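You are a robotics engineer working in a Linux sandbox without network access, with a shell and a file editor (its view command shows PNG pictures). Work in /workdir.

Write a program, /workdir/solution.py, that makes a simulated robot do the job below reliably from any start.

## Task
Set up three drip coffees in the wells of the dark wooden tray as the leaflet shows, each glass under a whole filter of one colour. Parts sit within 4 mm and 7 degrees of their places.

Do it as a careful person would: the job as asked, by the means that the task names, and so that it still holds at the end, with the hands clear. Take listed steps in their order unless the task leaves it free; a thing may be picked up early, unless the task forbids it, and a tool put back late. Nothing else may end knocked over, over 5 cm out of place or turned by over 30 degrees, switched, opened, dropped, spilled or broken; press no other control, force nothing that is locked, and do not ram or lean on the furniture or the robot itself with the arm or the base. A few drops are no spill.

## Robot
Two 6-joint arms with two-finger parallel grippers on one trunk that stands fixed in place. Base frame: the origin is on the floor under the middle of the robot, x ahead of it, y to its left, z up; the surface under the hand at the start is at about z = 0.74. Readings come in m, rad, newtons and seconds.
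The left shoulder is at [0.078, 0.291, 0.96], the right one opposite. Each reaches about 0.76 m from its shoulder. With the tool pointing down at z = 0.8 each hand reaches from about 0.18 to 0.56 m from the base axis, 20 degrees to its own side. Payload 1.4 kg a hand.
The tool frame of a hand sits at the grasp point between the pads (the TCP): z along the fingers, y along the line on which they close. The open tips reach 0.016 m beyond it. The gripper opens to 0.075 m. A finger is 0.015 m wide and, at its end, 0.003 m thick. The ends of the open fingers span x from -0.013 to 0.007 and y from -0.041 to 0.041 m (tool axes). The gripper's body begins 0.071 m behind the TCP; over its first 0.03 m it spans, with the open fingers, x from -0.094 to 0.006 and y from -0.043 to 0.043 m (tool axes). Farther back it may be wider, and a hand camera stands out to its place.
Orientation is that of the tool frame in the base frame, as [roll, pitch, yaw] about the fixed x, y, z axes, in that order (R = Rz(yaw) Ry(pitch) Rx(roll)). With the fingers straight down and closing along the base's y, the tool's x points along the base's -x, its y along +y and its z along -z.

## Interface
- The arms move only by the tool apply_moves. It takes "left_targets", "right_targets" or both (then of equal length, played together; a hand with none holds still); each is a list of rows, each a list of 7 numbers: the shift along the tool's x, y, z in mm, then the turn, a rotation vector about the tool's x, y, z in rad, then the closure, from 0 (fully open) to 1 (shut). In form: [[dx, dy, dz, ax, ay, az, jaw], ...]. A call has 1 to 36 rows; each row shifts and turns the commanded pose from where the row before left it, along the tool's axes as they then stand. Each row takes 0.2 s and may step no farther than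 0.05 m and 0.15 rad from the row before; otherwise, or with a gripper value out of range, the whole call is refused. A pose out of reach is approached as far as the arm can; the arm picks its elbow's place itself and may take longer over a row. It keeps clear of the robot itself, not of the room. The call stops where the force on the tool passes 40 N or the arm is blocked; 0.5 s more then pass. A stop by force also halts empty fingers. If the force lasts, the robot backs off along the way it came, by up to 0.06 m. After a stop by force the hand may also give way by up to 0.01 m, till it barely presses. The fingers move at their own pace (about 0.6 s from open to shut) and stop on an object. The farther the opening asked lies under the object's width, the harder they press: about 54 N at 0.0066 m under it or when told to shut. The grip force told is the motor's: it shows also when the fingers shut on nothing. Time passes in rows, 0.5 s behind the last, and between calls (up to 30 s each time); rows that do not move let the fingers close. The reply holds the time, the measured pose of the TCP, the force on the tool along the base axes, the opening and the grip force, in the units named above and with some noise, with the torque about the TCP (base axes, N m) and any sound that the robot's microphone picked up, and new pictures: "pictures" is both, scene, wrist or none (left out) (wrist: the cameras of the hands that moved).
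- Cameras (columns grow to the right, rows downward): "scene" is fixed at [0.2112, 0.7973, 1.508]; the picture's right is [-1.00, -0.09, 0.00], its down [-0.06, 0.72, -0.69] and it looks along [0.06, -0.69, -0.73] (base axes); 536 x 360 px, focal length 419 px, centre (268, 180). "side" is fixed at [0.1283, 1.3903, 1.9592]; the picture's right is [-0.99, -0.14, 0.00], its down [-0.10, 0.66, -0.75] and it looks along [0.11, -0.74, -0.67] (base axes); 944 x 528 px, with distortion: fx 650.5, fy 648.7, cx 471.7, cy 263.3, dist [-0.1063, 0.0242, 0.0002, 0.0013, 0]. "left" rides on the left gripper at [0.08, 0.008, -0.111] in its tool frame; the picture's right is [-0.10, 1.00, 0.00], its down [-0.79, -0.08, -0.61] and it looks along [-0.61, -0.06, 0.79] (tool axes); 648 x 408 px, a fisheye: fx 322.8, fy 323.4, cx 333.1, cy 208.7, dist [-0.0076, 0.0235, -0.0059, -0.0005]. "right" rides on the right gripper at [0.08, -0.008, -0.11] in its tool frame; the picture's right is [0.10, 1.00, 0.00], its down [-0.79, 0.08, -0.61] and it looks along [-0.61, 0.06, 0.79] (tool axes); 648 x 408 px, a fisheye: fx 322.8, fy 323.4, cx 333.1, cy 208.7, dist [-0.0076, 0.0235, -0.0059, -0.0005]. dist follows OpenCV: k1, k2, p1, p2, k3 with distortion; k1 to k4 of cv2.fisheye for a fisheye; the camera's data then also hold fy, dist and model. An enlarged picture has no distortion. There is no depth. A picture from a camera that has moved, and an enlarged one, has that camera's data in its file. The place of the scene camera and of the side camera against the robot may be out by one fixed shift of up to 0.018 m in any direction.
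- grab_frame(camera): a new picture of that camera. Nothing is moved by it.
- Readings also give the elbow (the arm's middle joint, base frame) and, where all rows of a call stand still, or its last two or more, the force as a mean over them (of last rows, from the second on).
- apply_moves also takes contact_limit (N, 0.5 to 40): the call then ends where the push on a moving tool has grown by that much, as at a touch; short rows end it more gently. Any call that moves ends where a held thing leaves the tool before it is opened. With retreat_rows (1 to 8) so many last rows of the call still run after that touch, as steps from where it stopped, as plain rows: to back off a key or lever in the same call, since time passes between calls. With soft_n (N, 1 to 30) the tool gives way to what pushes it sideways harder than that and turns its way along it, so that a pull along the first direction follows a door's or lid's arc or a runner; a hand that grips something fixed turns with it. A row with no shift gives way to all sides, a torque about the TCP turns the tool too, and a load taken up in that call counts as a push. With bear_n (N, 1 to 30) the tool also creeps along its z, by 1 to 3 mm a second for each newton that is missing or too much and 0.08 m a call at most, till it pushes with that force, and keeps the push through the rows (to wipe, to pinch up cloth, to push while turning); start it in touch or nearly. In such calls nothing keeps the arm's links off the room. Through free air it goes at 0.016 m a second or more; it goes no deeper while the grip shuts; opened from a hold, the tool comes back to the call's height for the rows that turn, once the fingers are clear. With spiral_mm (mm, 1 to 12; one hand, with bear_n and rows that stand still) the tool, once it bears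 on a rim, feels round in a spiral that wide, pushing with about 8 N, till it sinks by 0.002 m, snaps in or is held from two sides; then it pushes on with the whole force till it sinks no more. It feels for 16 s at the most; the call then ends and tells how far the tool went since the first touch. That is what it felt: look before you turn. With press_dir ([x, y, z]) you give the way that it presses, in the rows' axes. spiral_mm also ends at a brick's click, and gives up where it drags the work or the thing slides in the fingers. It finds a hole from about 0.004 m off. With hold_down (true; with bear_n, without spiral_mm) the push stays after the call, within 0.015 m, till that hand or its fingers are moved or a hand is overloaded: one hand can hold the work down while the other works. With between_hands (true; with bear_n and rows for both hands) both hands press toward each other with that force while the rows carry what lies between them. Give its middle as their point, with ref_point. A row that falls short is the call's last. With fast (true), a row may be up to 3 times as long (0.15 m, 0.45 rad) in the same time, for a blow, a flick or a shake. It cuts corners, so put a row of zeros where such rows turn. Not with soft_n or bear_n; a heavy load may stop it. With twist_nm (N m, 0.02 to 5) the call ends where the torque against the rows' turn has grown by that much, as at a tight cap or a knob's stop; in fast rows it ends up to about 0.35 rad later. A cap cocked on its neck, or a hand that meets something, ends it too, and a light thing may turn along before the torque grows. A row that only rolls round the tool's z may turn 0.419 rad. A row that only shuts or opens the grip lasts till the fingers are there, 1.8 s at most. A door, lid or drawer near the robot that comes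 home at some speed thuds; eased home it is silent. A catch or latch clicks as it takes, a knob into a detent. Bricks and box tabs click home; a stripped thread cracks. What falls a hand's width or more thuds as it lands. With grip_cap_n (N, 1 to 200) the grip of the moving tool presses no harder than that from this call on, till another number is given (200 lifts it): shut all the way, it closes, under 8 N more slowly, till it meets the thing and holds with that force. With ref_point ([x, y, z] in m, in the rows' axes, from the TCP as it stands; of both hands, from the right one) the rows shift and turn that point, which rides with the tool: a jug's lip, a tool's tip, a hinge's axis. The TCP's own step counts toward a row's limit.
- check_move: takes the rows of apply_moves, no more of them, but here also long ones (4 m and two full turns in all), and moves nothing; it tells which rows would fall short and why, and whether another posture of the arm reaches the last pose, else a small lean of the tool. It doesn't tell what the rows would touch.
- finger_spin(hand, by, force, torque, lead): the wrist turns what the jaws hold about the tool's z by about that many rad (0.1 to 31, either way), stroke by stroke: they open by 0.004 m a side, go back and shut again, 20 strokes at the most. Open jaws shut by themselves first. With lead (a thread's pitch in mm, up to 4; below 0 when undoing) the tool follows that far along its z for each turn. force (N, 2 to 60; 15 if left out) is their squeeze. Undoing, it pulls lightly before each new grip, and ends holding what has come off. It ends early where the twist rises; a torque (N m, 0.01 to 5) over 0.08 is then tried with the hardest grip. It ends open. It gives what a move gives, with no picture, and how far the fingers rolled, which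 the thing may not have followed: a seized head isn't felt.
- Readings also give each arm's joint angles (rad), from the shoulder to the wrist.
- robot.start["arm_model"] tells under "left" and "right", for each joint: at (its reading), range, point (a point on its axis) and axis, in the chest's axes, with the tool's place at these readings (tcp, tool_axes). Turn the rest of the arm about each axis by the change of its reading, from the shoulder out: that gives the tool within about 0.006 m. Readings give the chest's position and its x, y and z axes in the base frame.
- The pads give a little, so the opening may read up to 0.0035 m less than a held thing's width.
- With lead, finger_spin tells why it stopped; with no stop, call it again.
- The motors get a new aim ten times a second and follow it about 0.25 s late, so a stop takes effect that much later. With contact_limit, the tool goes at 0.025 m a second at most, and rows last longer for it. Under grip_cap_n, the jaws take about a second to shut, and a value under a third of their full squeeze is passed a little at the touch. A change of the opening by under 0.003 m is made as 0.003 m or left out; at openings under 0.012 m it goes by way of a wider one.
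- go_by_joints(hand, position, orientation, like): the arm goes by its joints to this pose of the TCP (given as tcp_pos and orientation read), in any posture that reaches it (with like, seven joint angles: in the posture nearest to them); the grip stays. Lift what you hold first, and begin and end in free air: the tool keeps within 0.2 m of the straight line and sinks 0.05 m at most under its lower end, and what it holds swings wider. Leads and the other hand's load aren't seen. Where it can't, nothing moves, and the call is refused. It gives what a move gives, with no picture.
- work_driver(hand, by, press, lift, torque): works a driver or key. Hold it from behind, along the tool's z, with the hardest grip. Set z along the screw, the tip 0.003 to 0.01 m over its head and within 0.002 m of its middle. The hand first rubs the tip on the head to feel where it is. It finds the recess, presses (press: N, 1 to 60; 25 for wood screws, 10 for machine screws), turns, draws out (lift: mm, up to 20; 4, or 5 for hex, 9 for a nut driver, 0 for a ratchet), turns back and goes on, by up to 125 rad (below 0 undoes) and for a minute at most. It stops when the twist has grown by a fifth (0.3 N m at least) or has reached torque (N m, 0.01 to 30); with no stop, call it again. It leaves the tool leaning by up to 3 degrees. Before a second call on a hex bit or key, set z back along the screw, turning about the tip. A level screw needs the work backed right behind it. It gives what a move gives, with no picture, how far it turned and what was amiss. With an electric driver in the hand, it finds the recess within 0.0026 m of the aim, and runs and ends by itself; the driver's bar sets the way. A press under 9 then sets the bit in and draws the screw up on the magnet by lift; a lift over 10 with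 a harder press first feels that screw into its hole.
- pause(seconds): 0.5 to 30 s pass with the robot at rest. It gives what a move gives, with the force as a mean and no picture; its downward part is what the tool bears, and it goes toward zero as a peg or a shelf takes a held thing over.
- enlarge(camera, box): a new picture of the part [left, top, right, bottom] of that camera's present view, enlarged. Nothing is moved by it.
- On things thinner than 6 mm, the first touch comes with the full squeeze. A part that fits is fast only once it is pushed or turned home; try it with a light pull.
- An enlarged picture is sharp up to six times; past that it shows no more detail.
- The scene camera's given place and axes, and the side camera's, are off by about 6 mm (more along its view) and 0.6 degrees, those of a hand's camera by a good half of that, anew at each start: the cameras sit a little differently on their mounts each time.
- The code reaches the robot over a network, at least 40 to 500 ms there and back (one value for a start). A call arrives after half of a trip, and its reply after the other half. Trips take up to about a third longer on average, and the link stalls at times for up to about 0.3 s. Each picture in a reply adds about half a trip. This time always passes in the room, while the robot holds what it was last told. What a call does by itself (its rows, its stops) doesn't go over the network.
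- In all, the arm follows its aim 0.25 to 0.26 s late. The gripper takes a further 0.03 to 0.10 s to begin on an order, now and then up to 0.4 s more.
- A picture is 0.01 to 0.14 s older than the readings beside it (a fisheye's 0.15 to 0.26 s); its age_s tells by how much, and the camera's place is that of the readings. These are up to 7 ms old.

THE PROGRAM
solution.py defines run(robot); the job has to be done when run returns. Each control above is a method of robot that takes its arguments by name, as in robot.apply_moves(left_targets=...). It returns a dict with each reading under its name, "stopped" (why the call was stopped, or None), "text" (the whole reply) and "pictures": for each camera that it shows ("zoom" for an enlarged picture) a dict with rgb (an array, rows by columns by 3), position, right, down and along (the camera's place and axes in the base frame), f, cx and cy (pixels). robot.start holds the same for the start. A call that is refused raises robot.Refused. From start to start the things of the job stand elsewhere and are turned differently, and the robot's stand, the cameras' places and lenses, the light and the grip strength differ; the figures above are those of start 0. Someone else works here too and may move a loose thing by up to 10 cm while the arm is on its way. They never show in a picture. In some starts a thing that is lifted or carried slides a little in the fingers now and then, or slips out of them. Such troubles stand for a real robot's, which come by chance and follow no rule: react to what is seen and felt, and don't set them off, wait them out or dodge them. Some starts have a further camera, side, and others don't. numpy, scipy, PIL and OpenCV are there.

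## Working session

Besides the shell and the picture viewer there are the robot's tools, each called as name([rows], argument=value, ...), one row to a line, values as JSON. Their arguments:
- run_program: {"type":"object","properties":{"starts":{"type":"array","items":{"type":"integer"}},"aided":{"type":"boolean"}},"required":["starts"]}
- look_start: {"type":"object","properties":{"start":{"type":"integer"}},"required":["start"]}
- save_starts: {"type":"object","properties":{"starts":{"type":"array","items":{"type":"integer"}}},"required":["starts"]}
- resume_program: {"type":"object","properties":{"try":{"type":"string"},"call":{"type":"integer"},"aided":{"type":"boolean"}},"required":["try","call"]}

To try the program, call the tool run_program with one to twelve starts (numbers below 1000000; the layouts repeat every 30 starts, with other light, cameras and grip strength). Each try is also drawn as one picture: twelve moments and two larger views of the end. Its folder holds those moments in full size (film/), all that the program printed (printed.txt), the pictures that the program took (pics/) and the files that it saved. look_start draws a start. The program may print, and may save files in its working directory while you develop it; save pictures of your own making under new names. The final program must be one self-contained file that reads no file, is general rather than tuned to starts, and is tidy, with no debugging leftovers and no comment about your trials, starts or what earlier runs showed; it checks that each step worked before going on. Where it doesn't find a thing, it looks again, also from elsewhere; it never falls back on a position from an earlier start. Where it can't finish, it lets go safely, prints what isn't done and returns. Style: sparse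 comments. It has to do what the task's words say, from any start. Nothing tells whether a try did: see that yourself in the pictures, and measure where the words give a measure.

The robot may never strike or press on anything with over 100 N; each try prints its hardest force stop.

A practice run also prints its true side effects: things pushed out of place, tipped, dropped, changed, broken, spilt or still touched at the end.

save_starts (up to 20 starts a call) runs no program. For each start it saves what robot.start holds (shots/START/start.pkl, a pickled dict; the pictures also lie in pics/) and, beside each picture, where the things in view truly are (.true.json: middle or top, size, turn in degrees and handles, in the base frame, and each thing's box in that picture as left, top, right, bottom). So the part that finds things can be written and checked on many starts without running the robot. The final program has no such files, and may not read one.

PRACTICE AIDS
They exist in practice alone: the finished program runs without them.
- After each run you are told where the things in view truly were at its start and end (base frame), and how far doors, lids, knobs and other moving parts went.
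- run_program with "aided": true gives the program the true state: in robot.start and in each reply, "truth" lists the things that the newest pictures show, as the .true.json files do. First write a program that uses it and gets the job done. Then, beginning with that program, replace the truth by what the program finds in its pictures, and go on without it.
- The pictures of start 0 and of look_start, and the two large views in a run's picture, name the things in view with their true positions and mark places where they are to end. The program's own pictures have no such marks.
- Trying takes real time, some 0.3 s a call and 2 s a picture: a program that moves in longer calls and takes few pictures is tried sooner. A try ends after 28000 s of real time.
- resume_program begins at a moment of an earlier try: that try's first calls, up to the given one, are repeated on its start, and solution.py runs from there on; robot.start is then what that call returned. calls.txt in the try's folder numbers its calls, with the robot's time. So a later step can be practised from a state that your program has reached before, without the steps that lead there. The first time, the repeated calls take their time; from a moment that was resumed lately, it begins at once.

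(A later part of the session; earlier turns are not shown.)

View /workdir/v/scene0.png

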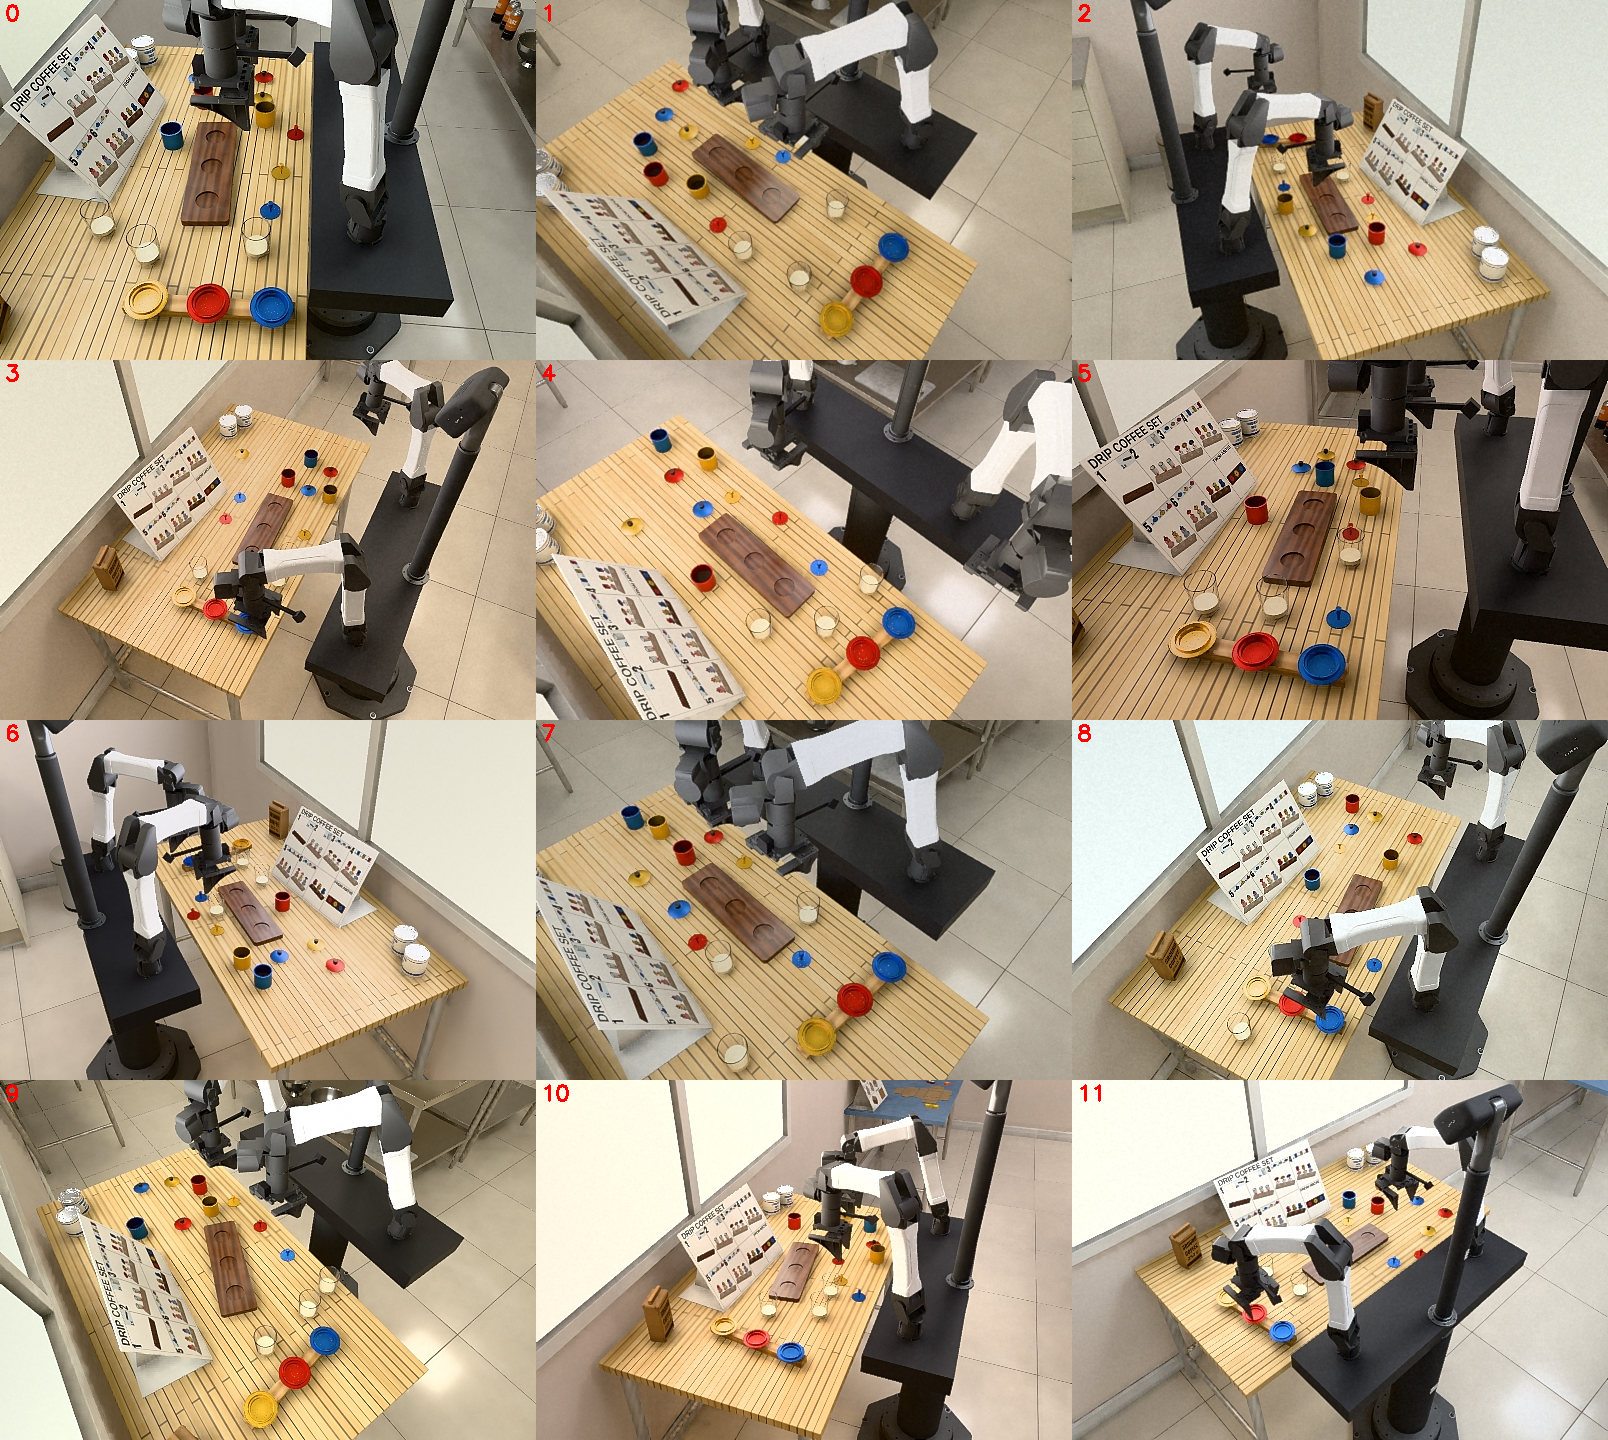

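```bash
cd /workdir; cat > tools.py <<'EOF'
import pickle, json, glob, numpy as np, cv2
def mont(ims, n):
    ims=list(ims)
    h=max(i.shape[0] for i in ims); w=max(i.shape[1] for i in ims)
    ims=[np.pad(i,((0,h-i.shape[0]),(0,w-i.shape[1]),(0,0))) for i in ims]
    while len(ims)%n: ims.append(np.zeros_like(ims[0]))
    return np.vstack([np.hstack(ims[i:i+n]) for i in range(0,len(ims),n)])
def start(i): return pickle.load(open(f'/workdir/shots/{i}/start.pkl','rb'))
def truth(i):
    T=[]
    for f in glob.glob(f'/workdir/shots/{i}/pics/*.true.json'):
        for t in json.load(open(f))['things']:
            if not any(u['name']==t['name'] and np.allclose(u['centre'],t['centre'],atol=.003) for u in T): T.append(t)
    return T
EOF
python3 -c "
from tools import *
im=np.full((700,1300,3),255,np.uint8)
P=lambda x,y:(int(650-y*1000),int(750-x*1000))
col={'glass':(0,0,0),'plate':(255,0,0),'chamber':(0,0,255),'press':(0,160,0),'lid':(200,0,200),'tray':(0,140,255)}
for i in range(30):
    T=truth(i)
    tr=[t for t in T if 'tray' in t['name']][0]
    print(i,len(T),tr['centre'],tr['yaw'],tr['size'],[ (t['name'][0],t['centre']) for t in T if 'plate' in t['name']])
    for t in T:
        cv2.circle(im,P(*t['centre'][:2]),5,col[t['name'].split()[-1]],-1)
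for x in np.arange(0,.8,.1): cv2.line(im,P(x,-1),P(x,1),(200,200,200)); cv2.putText(im,'%.1f'%x,P(x,.64),0,.5,(0,0,0))
for y in np.arange(-.6,.7,.1): cv2.line(im,P(0,y),P(1,y),(200,200,200)); cv2.putText(im,'%.1f'%y,P(.06,y),0,.5,(0,0,0))
cv2.imwrite('v/map.png',im)
print(set((t['name'],tuple(t['size']),tuple(t['foot_top_z'])) for i in range(40) for t in truth(i)))
"
cat > solution.py <<'EOF'
def run(robot):
    r = robot.enlarge(camera="scene", box=[0, 40, 170, 220])
    print(r["text"])
    print({k: v for k, v in r["pictures"]["zoom"].items() if k != "rgb"})
    r = robot.enlarge(camera="scene", box=[150, 100, 330, 240])
    r = robot.enlarge(camera="scene", box=[100, 220, 320, 340])
    print([a for a in dir(robot)])
EOF
```

```text
0 16 [0.412, 0.048, 0.749] 95.0 [0.36, 0.11, 0.018] [('r', [0.349, 0.43, 0.772]), ('g', [0.469, 0.432, 0.772]), ('b', [0.229, 0.427, 0.772])]
1 16 [0.413, -0.046, 0.749] -91.0 [0.36, 0.11, 0.018] [('r', [0.451, 0.421, 0.772]), ('g', [0.571, 0.416, 0.772]), ('b', [0.331, 0.426, 0.772])]
2 16 [0.43, -0.05, 0.749] -90.0 [0.36, 0.11, 0.018] [('r', [0.445, 0.382, 0.772]), ('g', [0.561, 0.351, 0.772]), ('b', [0.329, 0.413, 0.772])]
3 16 [0.523, -0.03, 0.749] -86.0 [0.36, 0.11, 0.018] [('r', [0.514, 0.357, 0.772]), ('g', [0.634, 0.36, 0.772]), ('b', [0.394, 0.355, 0.772])]
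4 16 [0.525, -0.032, 0.749] -89.0 [0.36, 0.11, 0.018] [('r', [0.515, 0.344, 0.772]), ('g', [0.634, 0.328, 0.772]), ('b', [0.396, 0.359, 0.772])]
5 16 [0.541, 0.14, 0.749] -89.0 [0.36, 0.11, 0.018] [('r', [0.533, 0.519, 0.772]), ('g', [0.653, 0.513, 0.772]), ('b', [0.413, 0.524, 0.772])]
6 16 [0.484, -0.055, 0.749] -91.0 [0.36, 0.11, 0.018] [('r', [0.529, 0.345, 0.772]), ('g', [0.647, 0.363, 0.772]), ('b', [0.41, 0.326, 0.772])]
7 16 [0.426, -0.017, 0.749] -90.0 [0.36, 0.11, 0.018] [('r', [0.405, 0.385, 0.772]), ('g', [0.525, 0.381, 0.772]), ('b', [0.286, 0.389, 0.772])]
8 16 [0.389, 0.073, 0.749] -84.0 [0.36, 0.11, 0.018] [('r', [0.401, 0.439, 0.772]), ('g', [0.521, 0.444, 0.772]), ('b', [0.281, 0.434, 0.772])]
9 16 [0.513, 0.028, 0.749] 69.0 [0.36, 0.11, 0.018] [('r', [0.561, 0.43, 0.772]), ('g', [0.68, 0.449, 0.772]), ('b', [0.443, 0.411, 0.772])]
10 16 [0.533, -0.019, 0.749] 98.0 [0.36, 0.11, 0.018] [('r', [0.498, 0.393, 0.772]), ('g', [0.617, 0.377, 0.772]), ('b', [0.379, 0.409, 0.772])]
11 16 [0.43, -0.05, 0.749] -90.0 [0.36, 0.11, 0.018] [('r', [0.417, 0.385, 0.772]), ('g', [0.534, 0.407, 0.772]), ('b', [0.299, 0.363, 0.772])]
12 16 [0.422, 0.066, 0.749] 93.0 [0.36, 0.11, 0.018] [('r', [0.529, 0.527, 0.772]), ('g', [0.646, 0.499, 0.772]), ('b', [0.412, 0.554, 0.772])]
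13 16 [0.382, -0.02, 0.749] -88.0 [0.36, 0.11, 0.018] [('r', [0.475, 0.398, 0.772]), ('g', [0.595, 0.395, 0.772]), ('b', [0.356, 0.402, 0.772])]
14 16 [0.48, -0.05, 0.749] -90.0 [0.36, 0.11, 0.018] [('r', [0.527, 0.375, 0.772]), ('g', [0.645, 0.392, 0.772]), ('b', [0.408, 0.357, 0.772])]
15 16 [0.449, -0.055, 0.749] -91.0 [0.36, 0.11, 0.018] [('r', [0.424, 0.331, 0.772]), ('g', [0.544, 0.322, 0.772]), ('b', [0.305, 0.341, 0.772])]
16 16 [0.396, 0.042, 0.749] -93.0 [0.36, 0.11, 0.018] [('r', [0.358, 0.431, 0.772]), ('g', [0.474, 0.398, 0.772]), ('b', [0.243, 0.463, 0.772])]
17 16 [0.421, 0.189, 0.749] -82.0 [0.36, 0.11, 0.018] [('r', [0.432, 0.443, 0.772]), ('g', [0.551, 0.448, 0.772]), ('b', [0.312, 0.437, 0.772])]
18 16 [0.534, -0.06, 0.749] 66.0 [0.36, 0.11, 0.018] [('r', [0.56, 0.332, 0.772]), ('g', [0.68, 0.34, 0.772]), ('b', [0.44, 0.323, 0.772])]
19 16 [0.37, -0.037, 0.749] -90.0 [0.36, 0.11, 0.018] [('r', [0.47, 0.329, 0.772]), ('g', [0.589, 0.319, 0.772]), ('b', [0.35, 0.34, 0.772])]
20 16 [0.489, 0.041, 0.749] -91.0 [0.36, 0.11, 0.018] [('r', [0.532, 0.433, 0.772]), ('g', [0.651, 0.452, 0.772]), ('b', [0.414, 0.415, 0.772])]
21 16 [0.415, -0.018, 0.749] 81.0 [0.36, 0.11, 0.018] [('r', [0.507, 0.345, 0.772]), ('g', [0.627, 0.337, 0.772]), ('b', [0.387, 0.354, 0.772])]
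22 16 [0.48, 0.05, 0.749] -90.0 [0.36, 0.11, 0.018] [('r', [0.56, 0.453, 0.772]), ('g', [0.68, 0.445, 0.772]), ('b', [0.441, 0.461, 0.772])]
23 16 [0.537, 0.061, 0.749] -88.0 [0.36, 0.11, 0.018] [('r', [0.582, 0.481, 0.772]), ('g', [0.699, 0.507, 0.772]), ('b', [0.465, 0.455, 0.772])]
24 16 [0.53, 0.05, 0.749] -90.0 [0.36, 0.11, 0.018] [('r', [0.524, 0.444, 0.772]), ('g', [0.643, 0.427, 0.772]), ('b', [0.405, 0.461, 0.772])]
25 16 [0.413, 0.067, 0.749] -86.0 [0.36, 0.11, 0.018] [('r', [0.494, 0.474, 0.772]), ('g', [0.614, 0.467, 0.772]), ('b', [0.374, 0.48, 0.772])]
26 16 [0.412, 0.041, 0.749] -81.0 [0.36, 0.11, 0.018] [('r', [0.393, 0.473, 0.772]), ('g', [0.511, 0.494, 0.772]), ('b', [0.275, 0.451, 0.772])]
27 16 [0.38, -0.1, 0.749] -90.0 [0.36, 0.11, 0.018] [('r', [0.374, 0.224, 0.772]), ('g', [0.494, 0.232, 0.772]), ('b', [0.254, 0.216, 0.772])]
28 16 [0.519, 0.082, 0.749] -115.0 [0.36, 0.11, 0.018] [('r', [0.463, 0.472, 0.772]), ('g', [0.582, 0.487, 0.772]), ('b', [0.344, 0.458, 0.772])]
29 16 [0.364, 0.124, 0.749] -93.0 [0.36, 0.11, 0.018] [('r', [0.402, 0.518, 0.772]), ('g', [0.522, 0.527, 0.772]), ('b', [0.283, 0.509, 0.772])]
{('red filter press', (0.049, 0.049, 0.033), (0.74, 0.773)), ('gold filter press', (0.049, 0.049, 0.033), (0.74, 0.773)), ('red filter lid', (0.062, 0.062, 0.028), (0.74, 0.768)), ('red filter plate', (0.082, 0.082, 0.016), (0.764, 0.78)), ('blue filter press', (0.049, 0.049, 0.033), (0.74, 0.773)), ('gold filter chamber', (0.058, 0.059, 0.056), (0.74, 0.796)), ('coffee tray', (0.36, 0.11, 0.018), (0.74, 0.758)), ('red filter chamber', (0.058, 0.059, 0.056), (0.74, 0.796)), ('gold filter plate', (0.082, 0.082, 0.016), (0.764, 0.78)), ('blue filter plate', (0.082, 0.082, 0.016), (0.764, 0.78)), ('gold filter lid', (0.062, 0.062, 0.028), (0.74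, 0.768)), ('blue filter chamber', (0.058, 0.059, 0.056), (0.74, 0.796)), ('coffee glass', (0.06, 0.062, 0.078), (0.74, 0.818)), ('blue filter lid', (0.062, 0.062, 0.028), (0.74, 0.768))}
```

View /workdir/v/map.png

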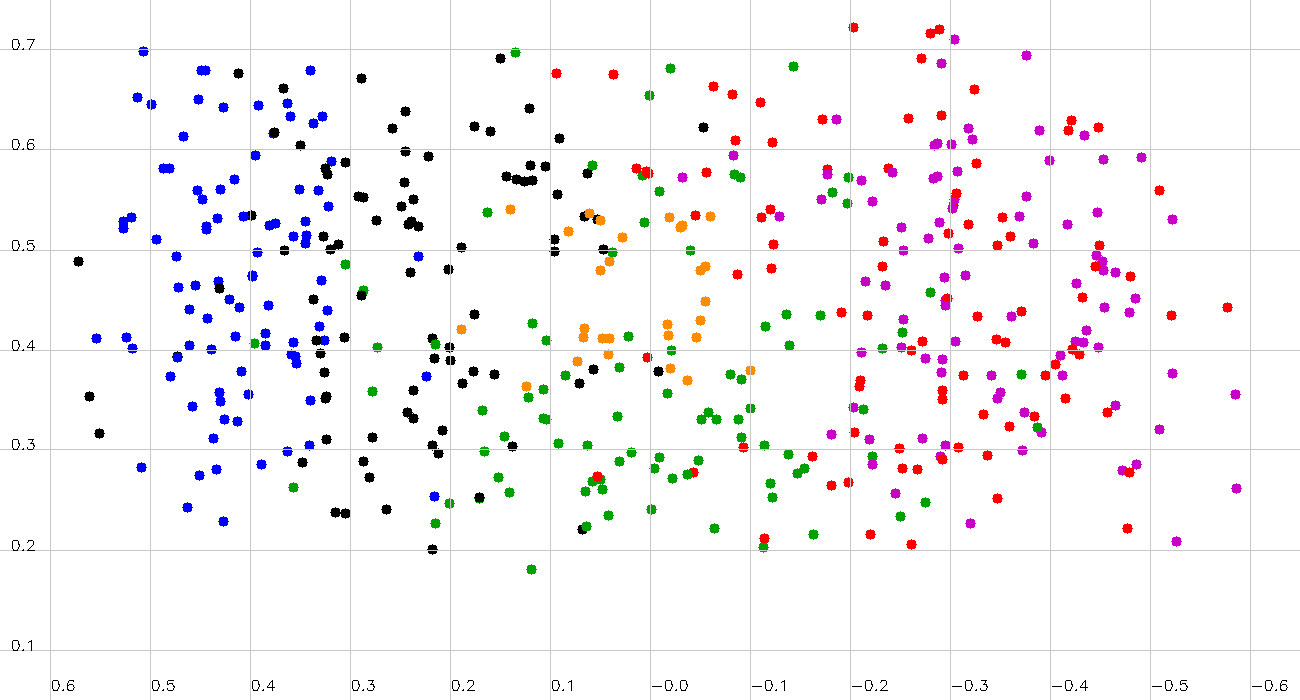

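run_program(starts=[5], aided=true)

```text
start 5: the program ran to its end; ended at 0 s after 3 calls; force stops 0; side effects: none; picture: runs/003_start5/film.png
truly, at the start (base frame, m): coffee tray middle [0.541, 0.14, 0.749], turned -89.0 degrees; coffee glass middle [0.412, 0.218, 0.779], turned -132.0 degrees; red filter plate middle [0.533, 0.519, 0.772], turned -93.0 degrees; red filter chamber middle [0.677, 0.094, 0.768], turned -71.0 degrees; red filter press middle [0.427, 0.118, 0.756], turned -59.0 degrees; red filter lid middle [0.465, -0.235, 0.754], turned 65.0 degrees; coffee glass middle [0.535, 0.399, 0.779], turned 143.0 degrees; gold filter plate middle [0.653, 0.513, 0.772], turned -93.0 degrees; gold filter chamber middle [0.393, 0.003, 0.768], turned 5.0 degrees; gold filter press middle [0.436, -0.136, 0.756], turned 66.0 degrees; gold filter lid middle [0.572, -0.283, 0.754], turned 125.0 degrees; coffee glass middle [0.677, 0.412, 0.779], turned 154.0 degrees; blue filter plate middle [0.413, 0.524, 0.772], turned -93.0 degrees; blue filter chamber middle [0.541, -0.12, 0.768], turned -82.0 degrees; blue filter press middle [0.407, 0.396, 0.756], turned -19.0 degrees; blue filter lid middle [0.631, -0.186, 0.754], turned -1.0 degrees
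truly, at the end (base frame, m): coffee tray middle [0.541, 0.14, 0.749], turned -89.0 degrees; coffee glass middle [0.412, 0.218, 0.779], turned -132.0 degrees; red filter plate middle [0.533, 0.519, 0.772], turned -93.0 degrees; red filter chamber middle [0.677, 0.094, 0.768], turned -71.0 degrees; red filter press middle [0.427, 0.118, 0.756], turned -59.0 degrees; red filter lid middle [0.465, -0.235, 0.754], turned 65.0 degrees; coffee glass middle [0.535, 0.399, 0.779], turned 143.0 degrees; gold filter plate middle [0.653, 0.513, 0.772], turned -93.0 degrees; gold filter chamber middle [0.393, 0.003, 0.768], turned 5.0 degrees; gold filter press middle [0.436, -0.136, 0.756], turned 66.0 degrees; gold filter lid middle [0.572, -0.283, 0.754], turned 125.0 degrees; coffee glass middle [0.677, 0.412, 0.779], turned 154.0 degrees; blue filter plate middle [0.413, 0.524, 0.772], turned -93.0 degrees; blue filter chamber middle [0.541, -0.12, 0.768], turned -82.0 degrees; blue filter press middle [0.407, 0.396, 0.756], turned -19.0 degrees; blue filter lid middle [0.631, -0.186, 0.754], turned -1.0 degrees
2.00 times; it has an f, cx and cy of its own
{'position': array([0.3034, 0.9398, 1.3777]), 'right': array([-0.9837, -0.18  ,  0.    ]), 'down': array([-0.1111,  0.6068, -0.787 ]), 'along': array([ 0.1417, -0.7742, -0.6169]), 'f': 837.9, 'cx': 536.0, 'cy': 280.0, 'age_s': 0.075}
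['Refused', '__class__', '__delattr__', '__dict__', '__dir__', '__doc__', '__eq__', '__firstlineno__', '__format__', '__ge__', '__getattr__', '__getattribute__', '__getstate__', '__gt__', '__hash__', '__init__', '__init_subclass__', '__le__', '__lt__', '__module__', '__ne__', '__new__', '__reduce__', '__reduce_ex__', '__repr__', '__setattr__', '__sizeof__', '__static_attributes__', '__str__', '__subclasshook__', '__weakref__', '_answer', '_n', 'start']
```

```bash
cd /workdir; ls -R runs/003_start5; cat runs/003_start5/calls.txt; python3 -c "
from tools import *
import glob
ims=[cv2.imread(f) for f in sorted(glob.glob('runs/003_start5/pics/*zoom*.png'))]
print([i.shape for i in ims])
cv2.imwrite('v/a.png',mont([cv2.resize(i,None,fx=1.5,fy=1.5,interpolation=cv2.INTER_CUBIC) for i in ims],2))
"
```

```text
runs/003_start5:
calls.txt
film
film.png
pics
printed.txt
solution.py

runs/003_start5/film:
00_0s.png
01_0s.png
02_0s.png
03_0s.png
04_0s.png
05_0s.png
06_0s.png
07_0s.png
08_0s.png
09_0s.png
10_0s.png
11_0s.png

runs/003_start5/pics:
000_left.json
000_left.png
000_right.json
000_right.png
000_scene.json
000_scene.png
000_side.json
000_side.png
001_zoom.json
001_zoom.png
002_zoom.json
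002_zoom.png
003_zoom.json
003_zoom.png
1 0.1 s enlarge
2 0.2 s enlarge
3 0.2 s enlarge
[(360, 536, 3), (360, 536, 3), (360, 536, 3)]
```

View /workdir/v/a.png

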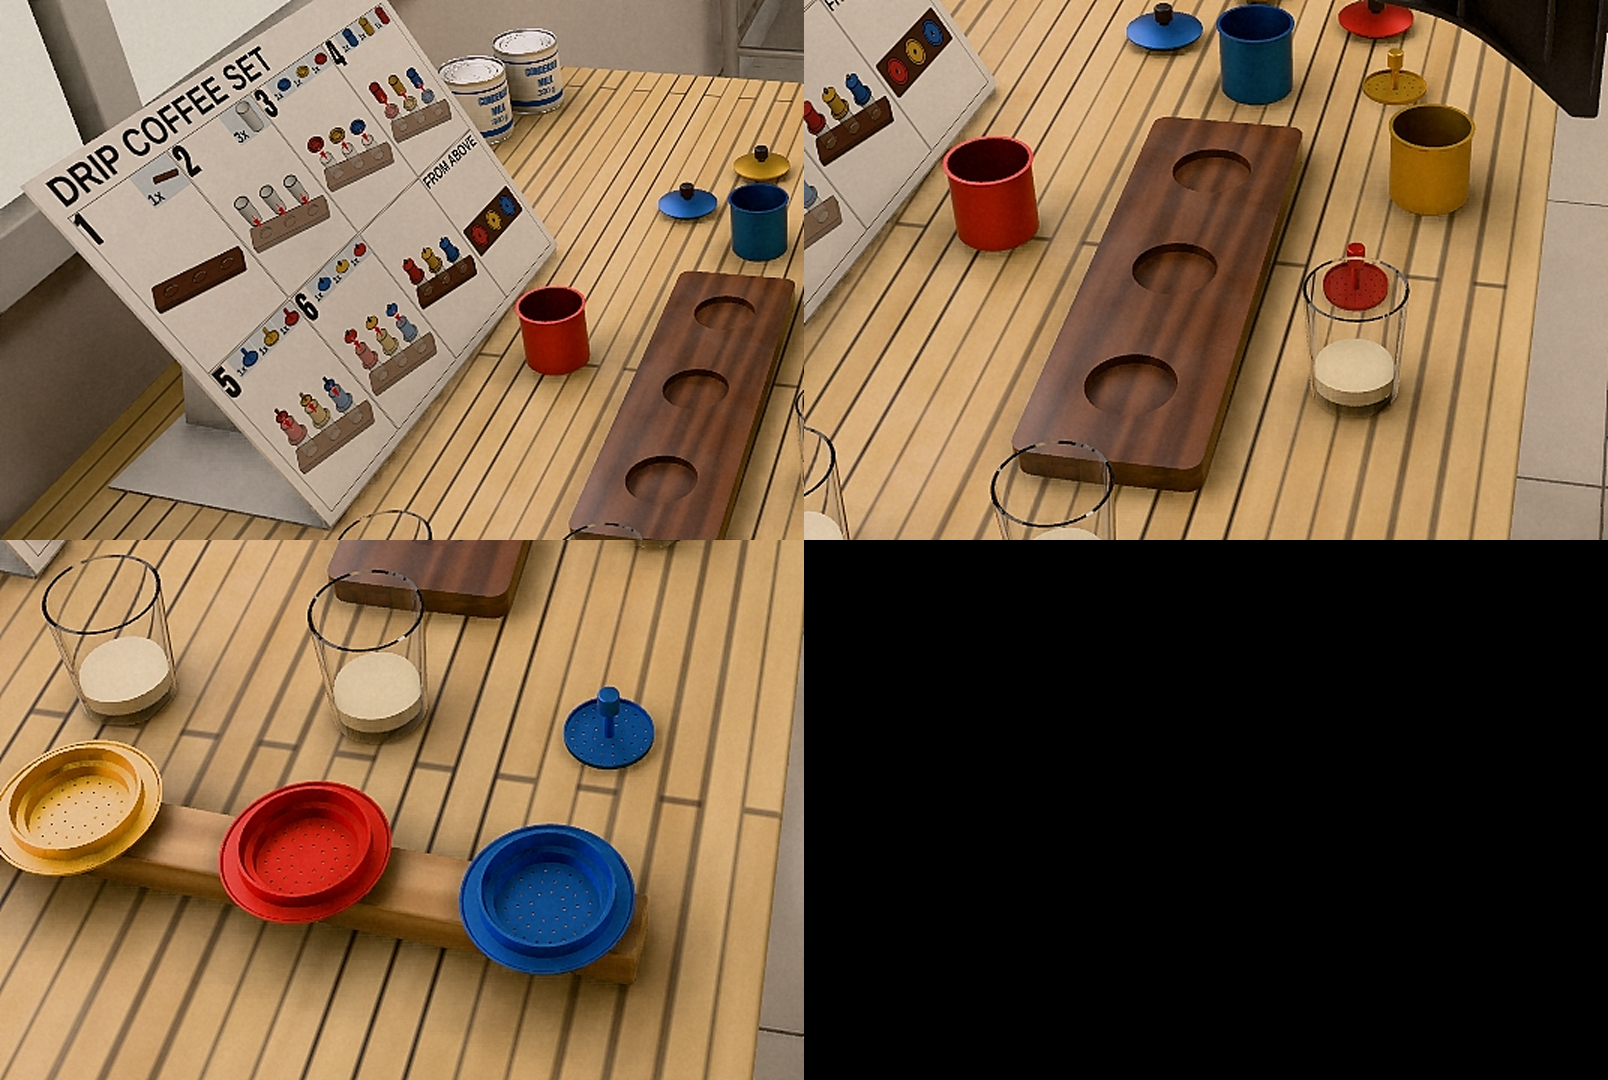

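View /workdir/runs/003_start5/film.png

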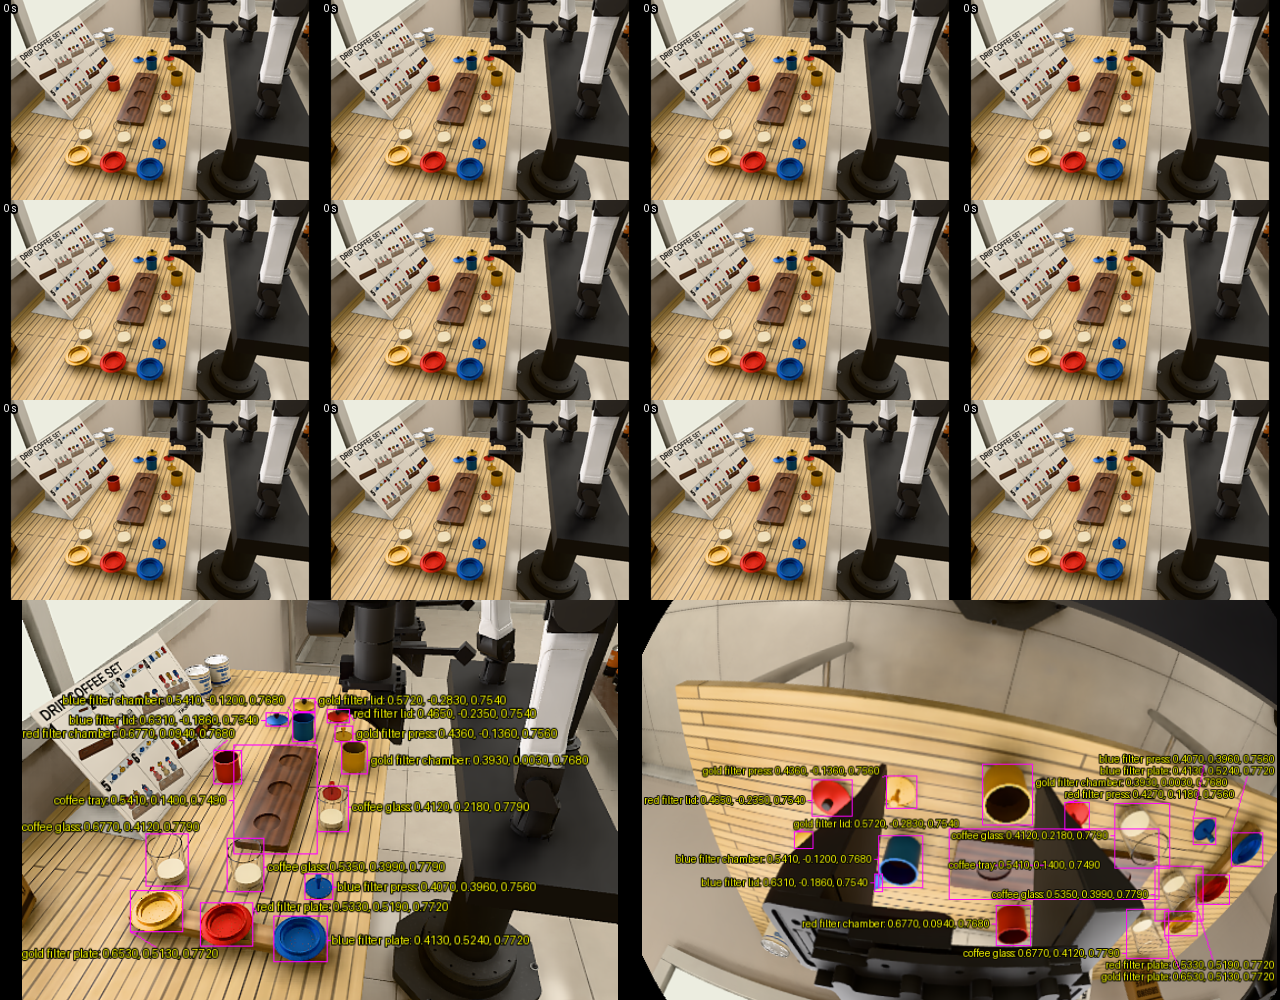

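```bash
cd /workdir; cat > solution.py <<'EOF'
def run(robot):
    for box in ([10,50,100,110],[70,20,160,80],[40,110,130,170],[90,70,180,130],[60,80,150,140],
                [140,220,200,260],[90,250,180,310],[235,275,295,315],[245,235,290,265],[215,95,260,125],[240,95,285,125],[165,125,225,165],[200,165,260,205],[250,160,325,210]):
        robot.enlarge(camera="scene", box=box)
EOF
```

```text
(no output)
```

run_program(starts=[5], aided=true)

```text
start 5: the program ran to its end; ended at 1 s after 14 calls; force stops 0; side effects: none; picture: runs/004_start5/film.png
truly, at the start (base frame, m): coffee tray middle [0.541, 0.14, 0.749], turned -89.0 degrees; coffee glass middle [0.412, 0.218, 0.779], turned -132.0 degrees; red filter plate middle [0.533, 0.519, 0.772], turned -93.0 degrees; red filter chamber middle [0.677, 0.094, 0.768], turned -71.0 degrees; red filter press middle [0.427, 0.118, 0.756], turned -59.0 degrees; red filter lid middle [0.465, -0.235, 0.754], turned 65.0 degrees; coffee glass middle [0.535, 0.399, 0.779], turned 143.0 degrees; gold filter plate middle [0.653, 0.513, 0.772], turned -93.0 degrees; gold filter chamber middle [0.393, 0.003, 0.768], turned 5.0 degrees; gold filter press middle [0.436, -0.136, 0.756], turned 66.0 degrees; gold filter lid middle [0.572, -0.283, 0.754], turned 125.0 degrees; coffee glass middle [0.677, 0.412, 0.779], turned 154.0 degrees; blue filter plate middle [0.413, 0.524, 0.772], turned -93.0 degrees; blue filter chamber middle [0.541, -0.12, 0.768], turned -82.0 degrees; blue filter press middle [0.407, 0.396, 0.756], turned -19.0 degrees; blue filter lid middle [0.631, -0.186, 0.754], turned -1.0 degrees
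truly, at the end (base frame, m): coffee tray middle [0.541, 0.14, 0.749], turned -89.0 degrees; coffee glass middle [0.412, 0.218, 0.779], turned -132.0 degrees; red filter plate middle [0.533, 0.519, 0.772], turned -93.0 degrees; red filter chamber middle [0.677, 0.094, 0.768], turned -71.0 degrees; red filter press middle [0.427, 0.118, 0.756], turned -59.0 degrees; red filter lid middle [0.465, -0.235, 0.754], turned 65.0 degrees; coffee glass middle [0.535, 0.399, 0.779], turned 143.0 degrees; gold filter plate middle [0.653, 0.513, 0.772], turned -93.0 degrees; gold filter chamber middle [0.393, 0.003, 0.768], turned 5.0 degrees; gold filter press middle [0.436, -0.136, 0.756], turned 66.0 degrees; gold filter lid middle [0.572, -0.283, 0.754], turned 125.0 degrees; coffee glass middle [0.677, 0.412, 0.779], turned 154.0 degrees; blue filter plate middle [0.413, 0.524, 0.772], turned -93.0 degrees; blue filter chamber middle [0.541, -0.12, 0.768], turned -82.0 degrees; blue filter press middle [0.407, 0.396, 0.756], turned -19.0 degrees; blue filter lid middle [0.631, -0.186, 0.754], turned -1.0 degrees
```

```bash
cd /workdir; d=$(ls -d runs/* | tail -1); python3 -c "
from tools import *
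import glob
ims=[cv2.imread(f) for f in sorted(glob.glob('$d/pics/*zoom*.png'))]
cv2.imwrite('v/a.png',mont(ims,3))
"
```

```text
(no output)
```

View /workdir/v/a.png

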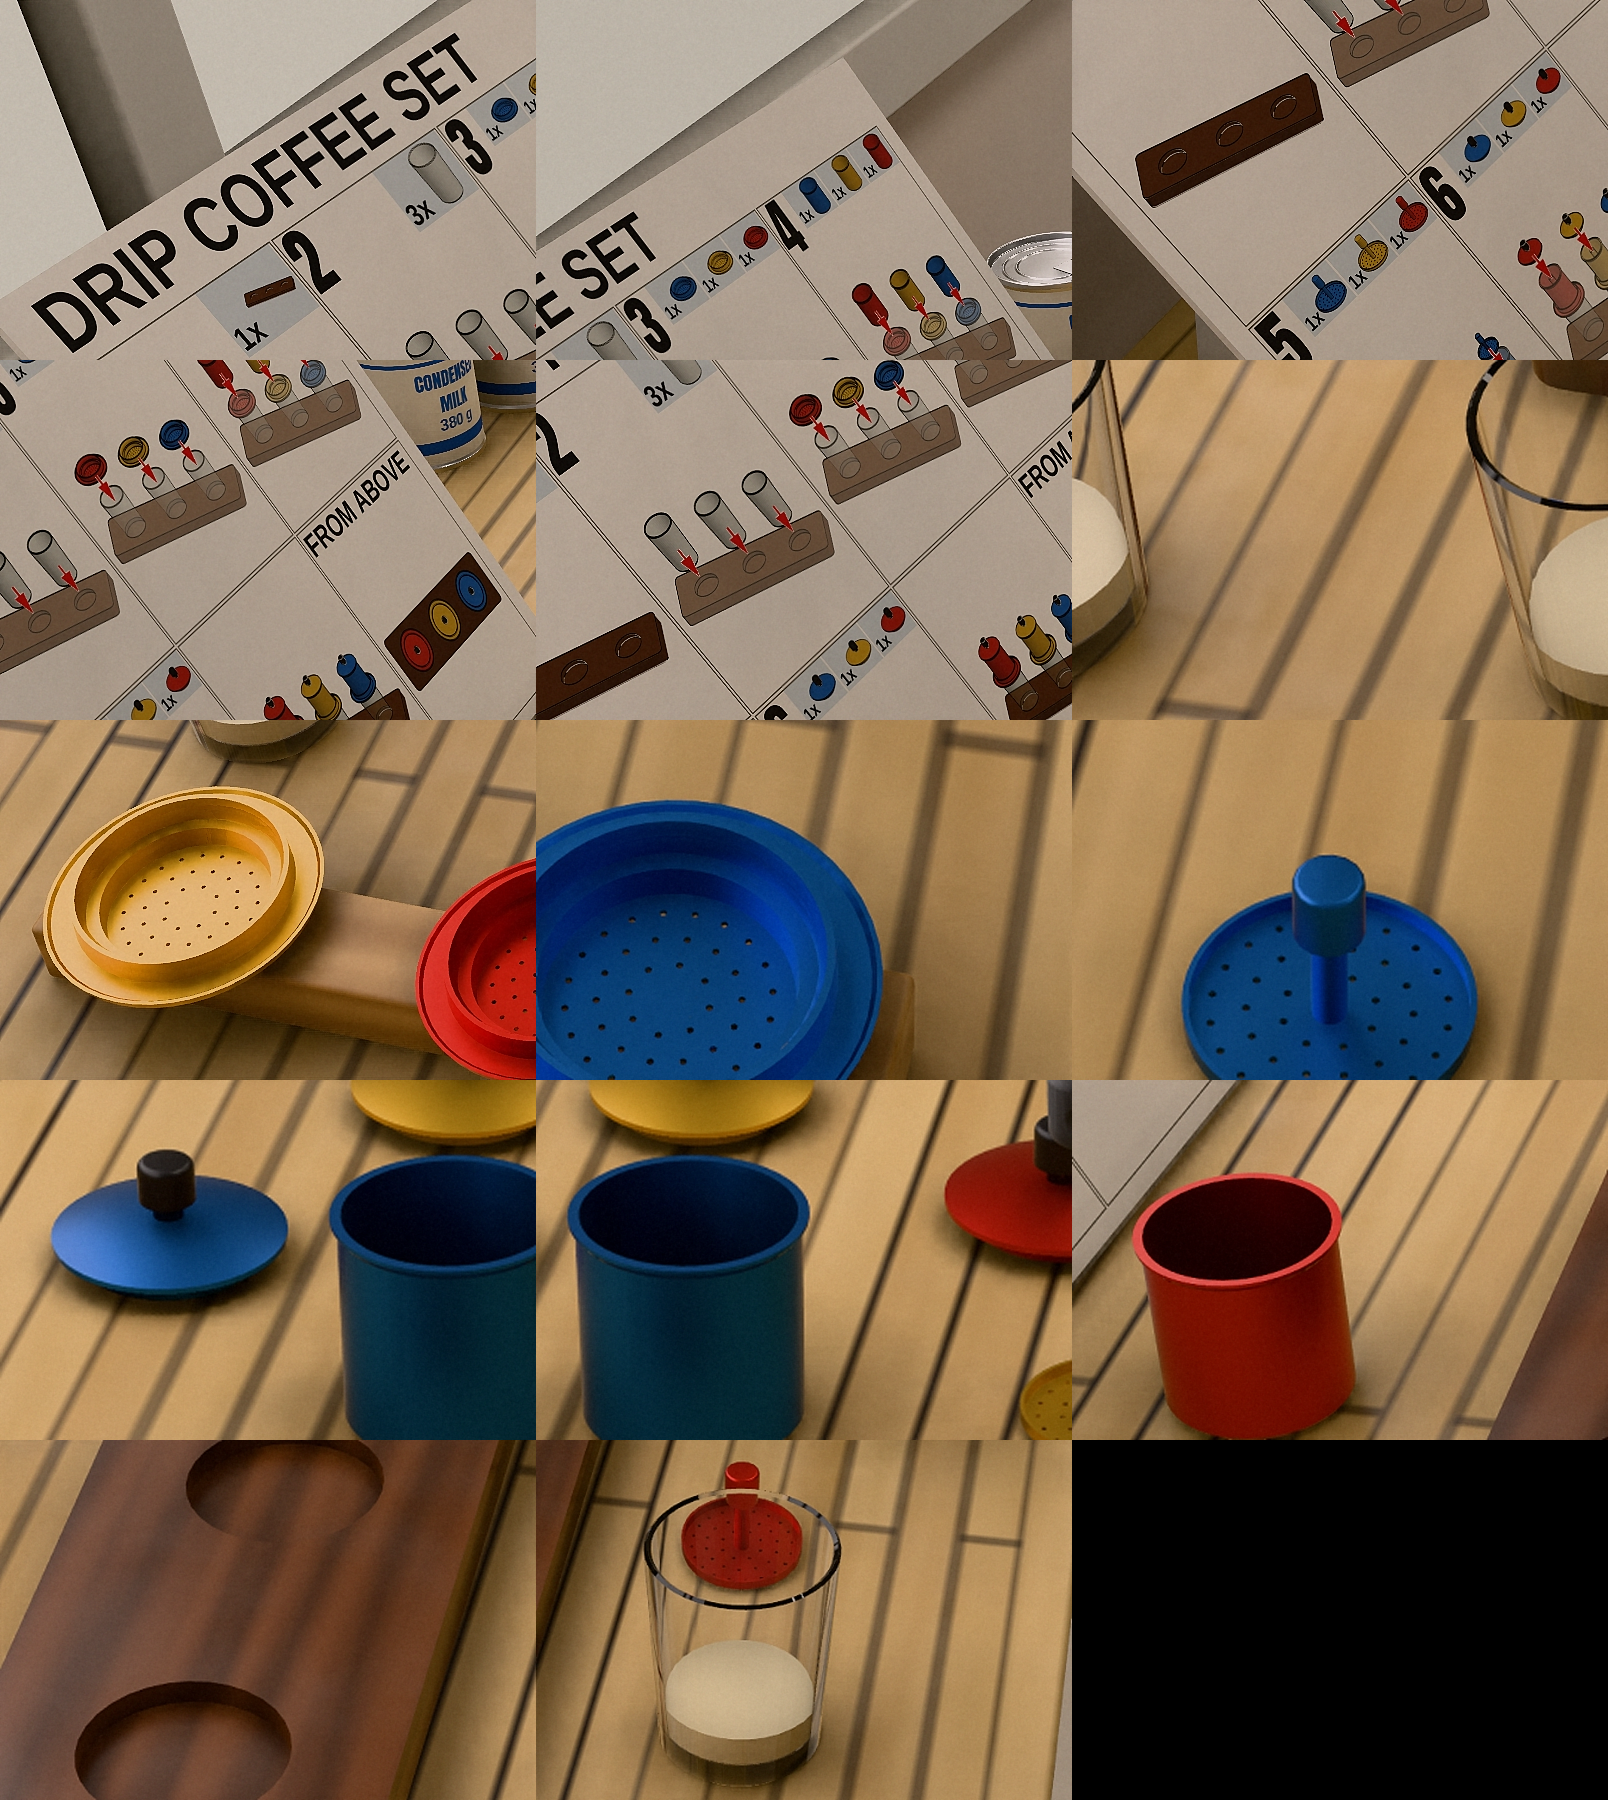

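```bash
cd /workdir; python3 -c "
from tools import *
ims=[]
for i in range(40):
    s=start(i); best=None
    tr=[t for t in truth(i) if 'tray' in t['name']][0]['centre']
    for c in ('scene','side'):
        p=s['pictures'][c]
        X=np.array([tr[0]+.30,tr[1]+.0,.86])-p['position']
        z=X@p['along']; u=p['cx']+p['f']*(X@p['right'])/z; v=p['cy']+p['f']*(X@p['down'])/z
        sc=p['f']/z*max(0.01,(-X/np.linalg.norm(X))@np.array([-.85,0,.5]))
        if best is None or sc>best[0]: best=(sc,c,u,v,p['f']/z)
    sc,c,u,v,k=best; im=s['pictures'][c]['rgb'][:,:,::-1].copy()
    r=int(.27*k); o=cv2.resize(cv2.getRectSubPix(im,(2*r,2*r),(u,v)),(250,250),interpolation=cv2.INTER_CUBIC); cv2.putText(o,str(i),(5,20),0,.7,(0,0,255),2); ims.append(o)
cv2.imwrite('v/a.png',mont(ims,8))
"
cat > solution.py <<'EOF'
import numpy as np, time
from scipy.spatial.transform import Rotation as Ro
def pose(r,h): return np.array(r[h+'_tcp_pos']), Ro.from_euler('xyz',r[h+'_orientation']).as_matrix()
def run(robot):
    h='right'
    r=robot.start
    p0,R0=pose(r,h)
    def mv(rows,**k):
        t=time.time()
        r=robot.apply_moves(**{h+'_targets':rows},**k)
        p,R=pose(r,h)
        print(np.sum(rows,0)[:6].round(2),'->',(R0.T@(p-p0)*1000).round(1),np.degrees(Ro.from_matrix(R0.T@R).as_rotvec()).round(2),r[h+'_wrist_force'],r['stopped'],r['time_s'],'%.2f'%(time.time()-t))
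        return r
    for i in range(3): r=mv([[0]*7])
    print(r['text'])
    for ax in range(3):
        for s in (1,-1):
            for i in range(8):
                row=[0]*7; row[ax]=s*1.5
                mv([row])
    for ax in range(3):
        for s in (1,-1):
            row=[0]*7; row[ax]=s*20
            mv([row]*3); mv([[0]*7]*3)
    r=mv([[0]*7]*36)
    r=mv([[0]*6+[1]]*4,pictures='wrist')
    print(r['text'])
    r=robot.check_move(right_targets=[[-400,0,100,0,0,0,0]])
    print(r['text'])
EOF
```

```text
(no output)
```

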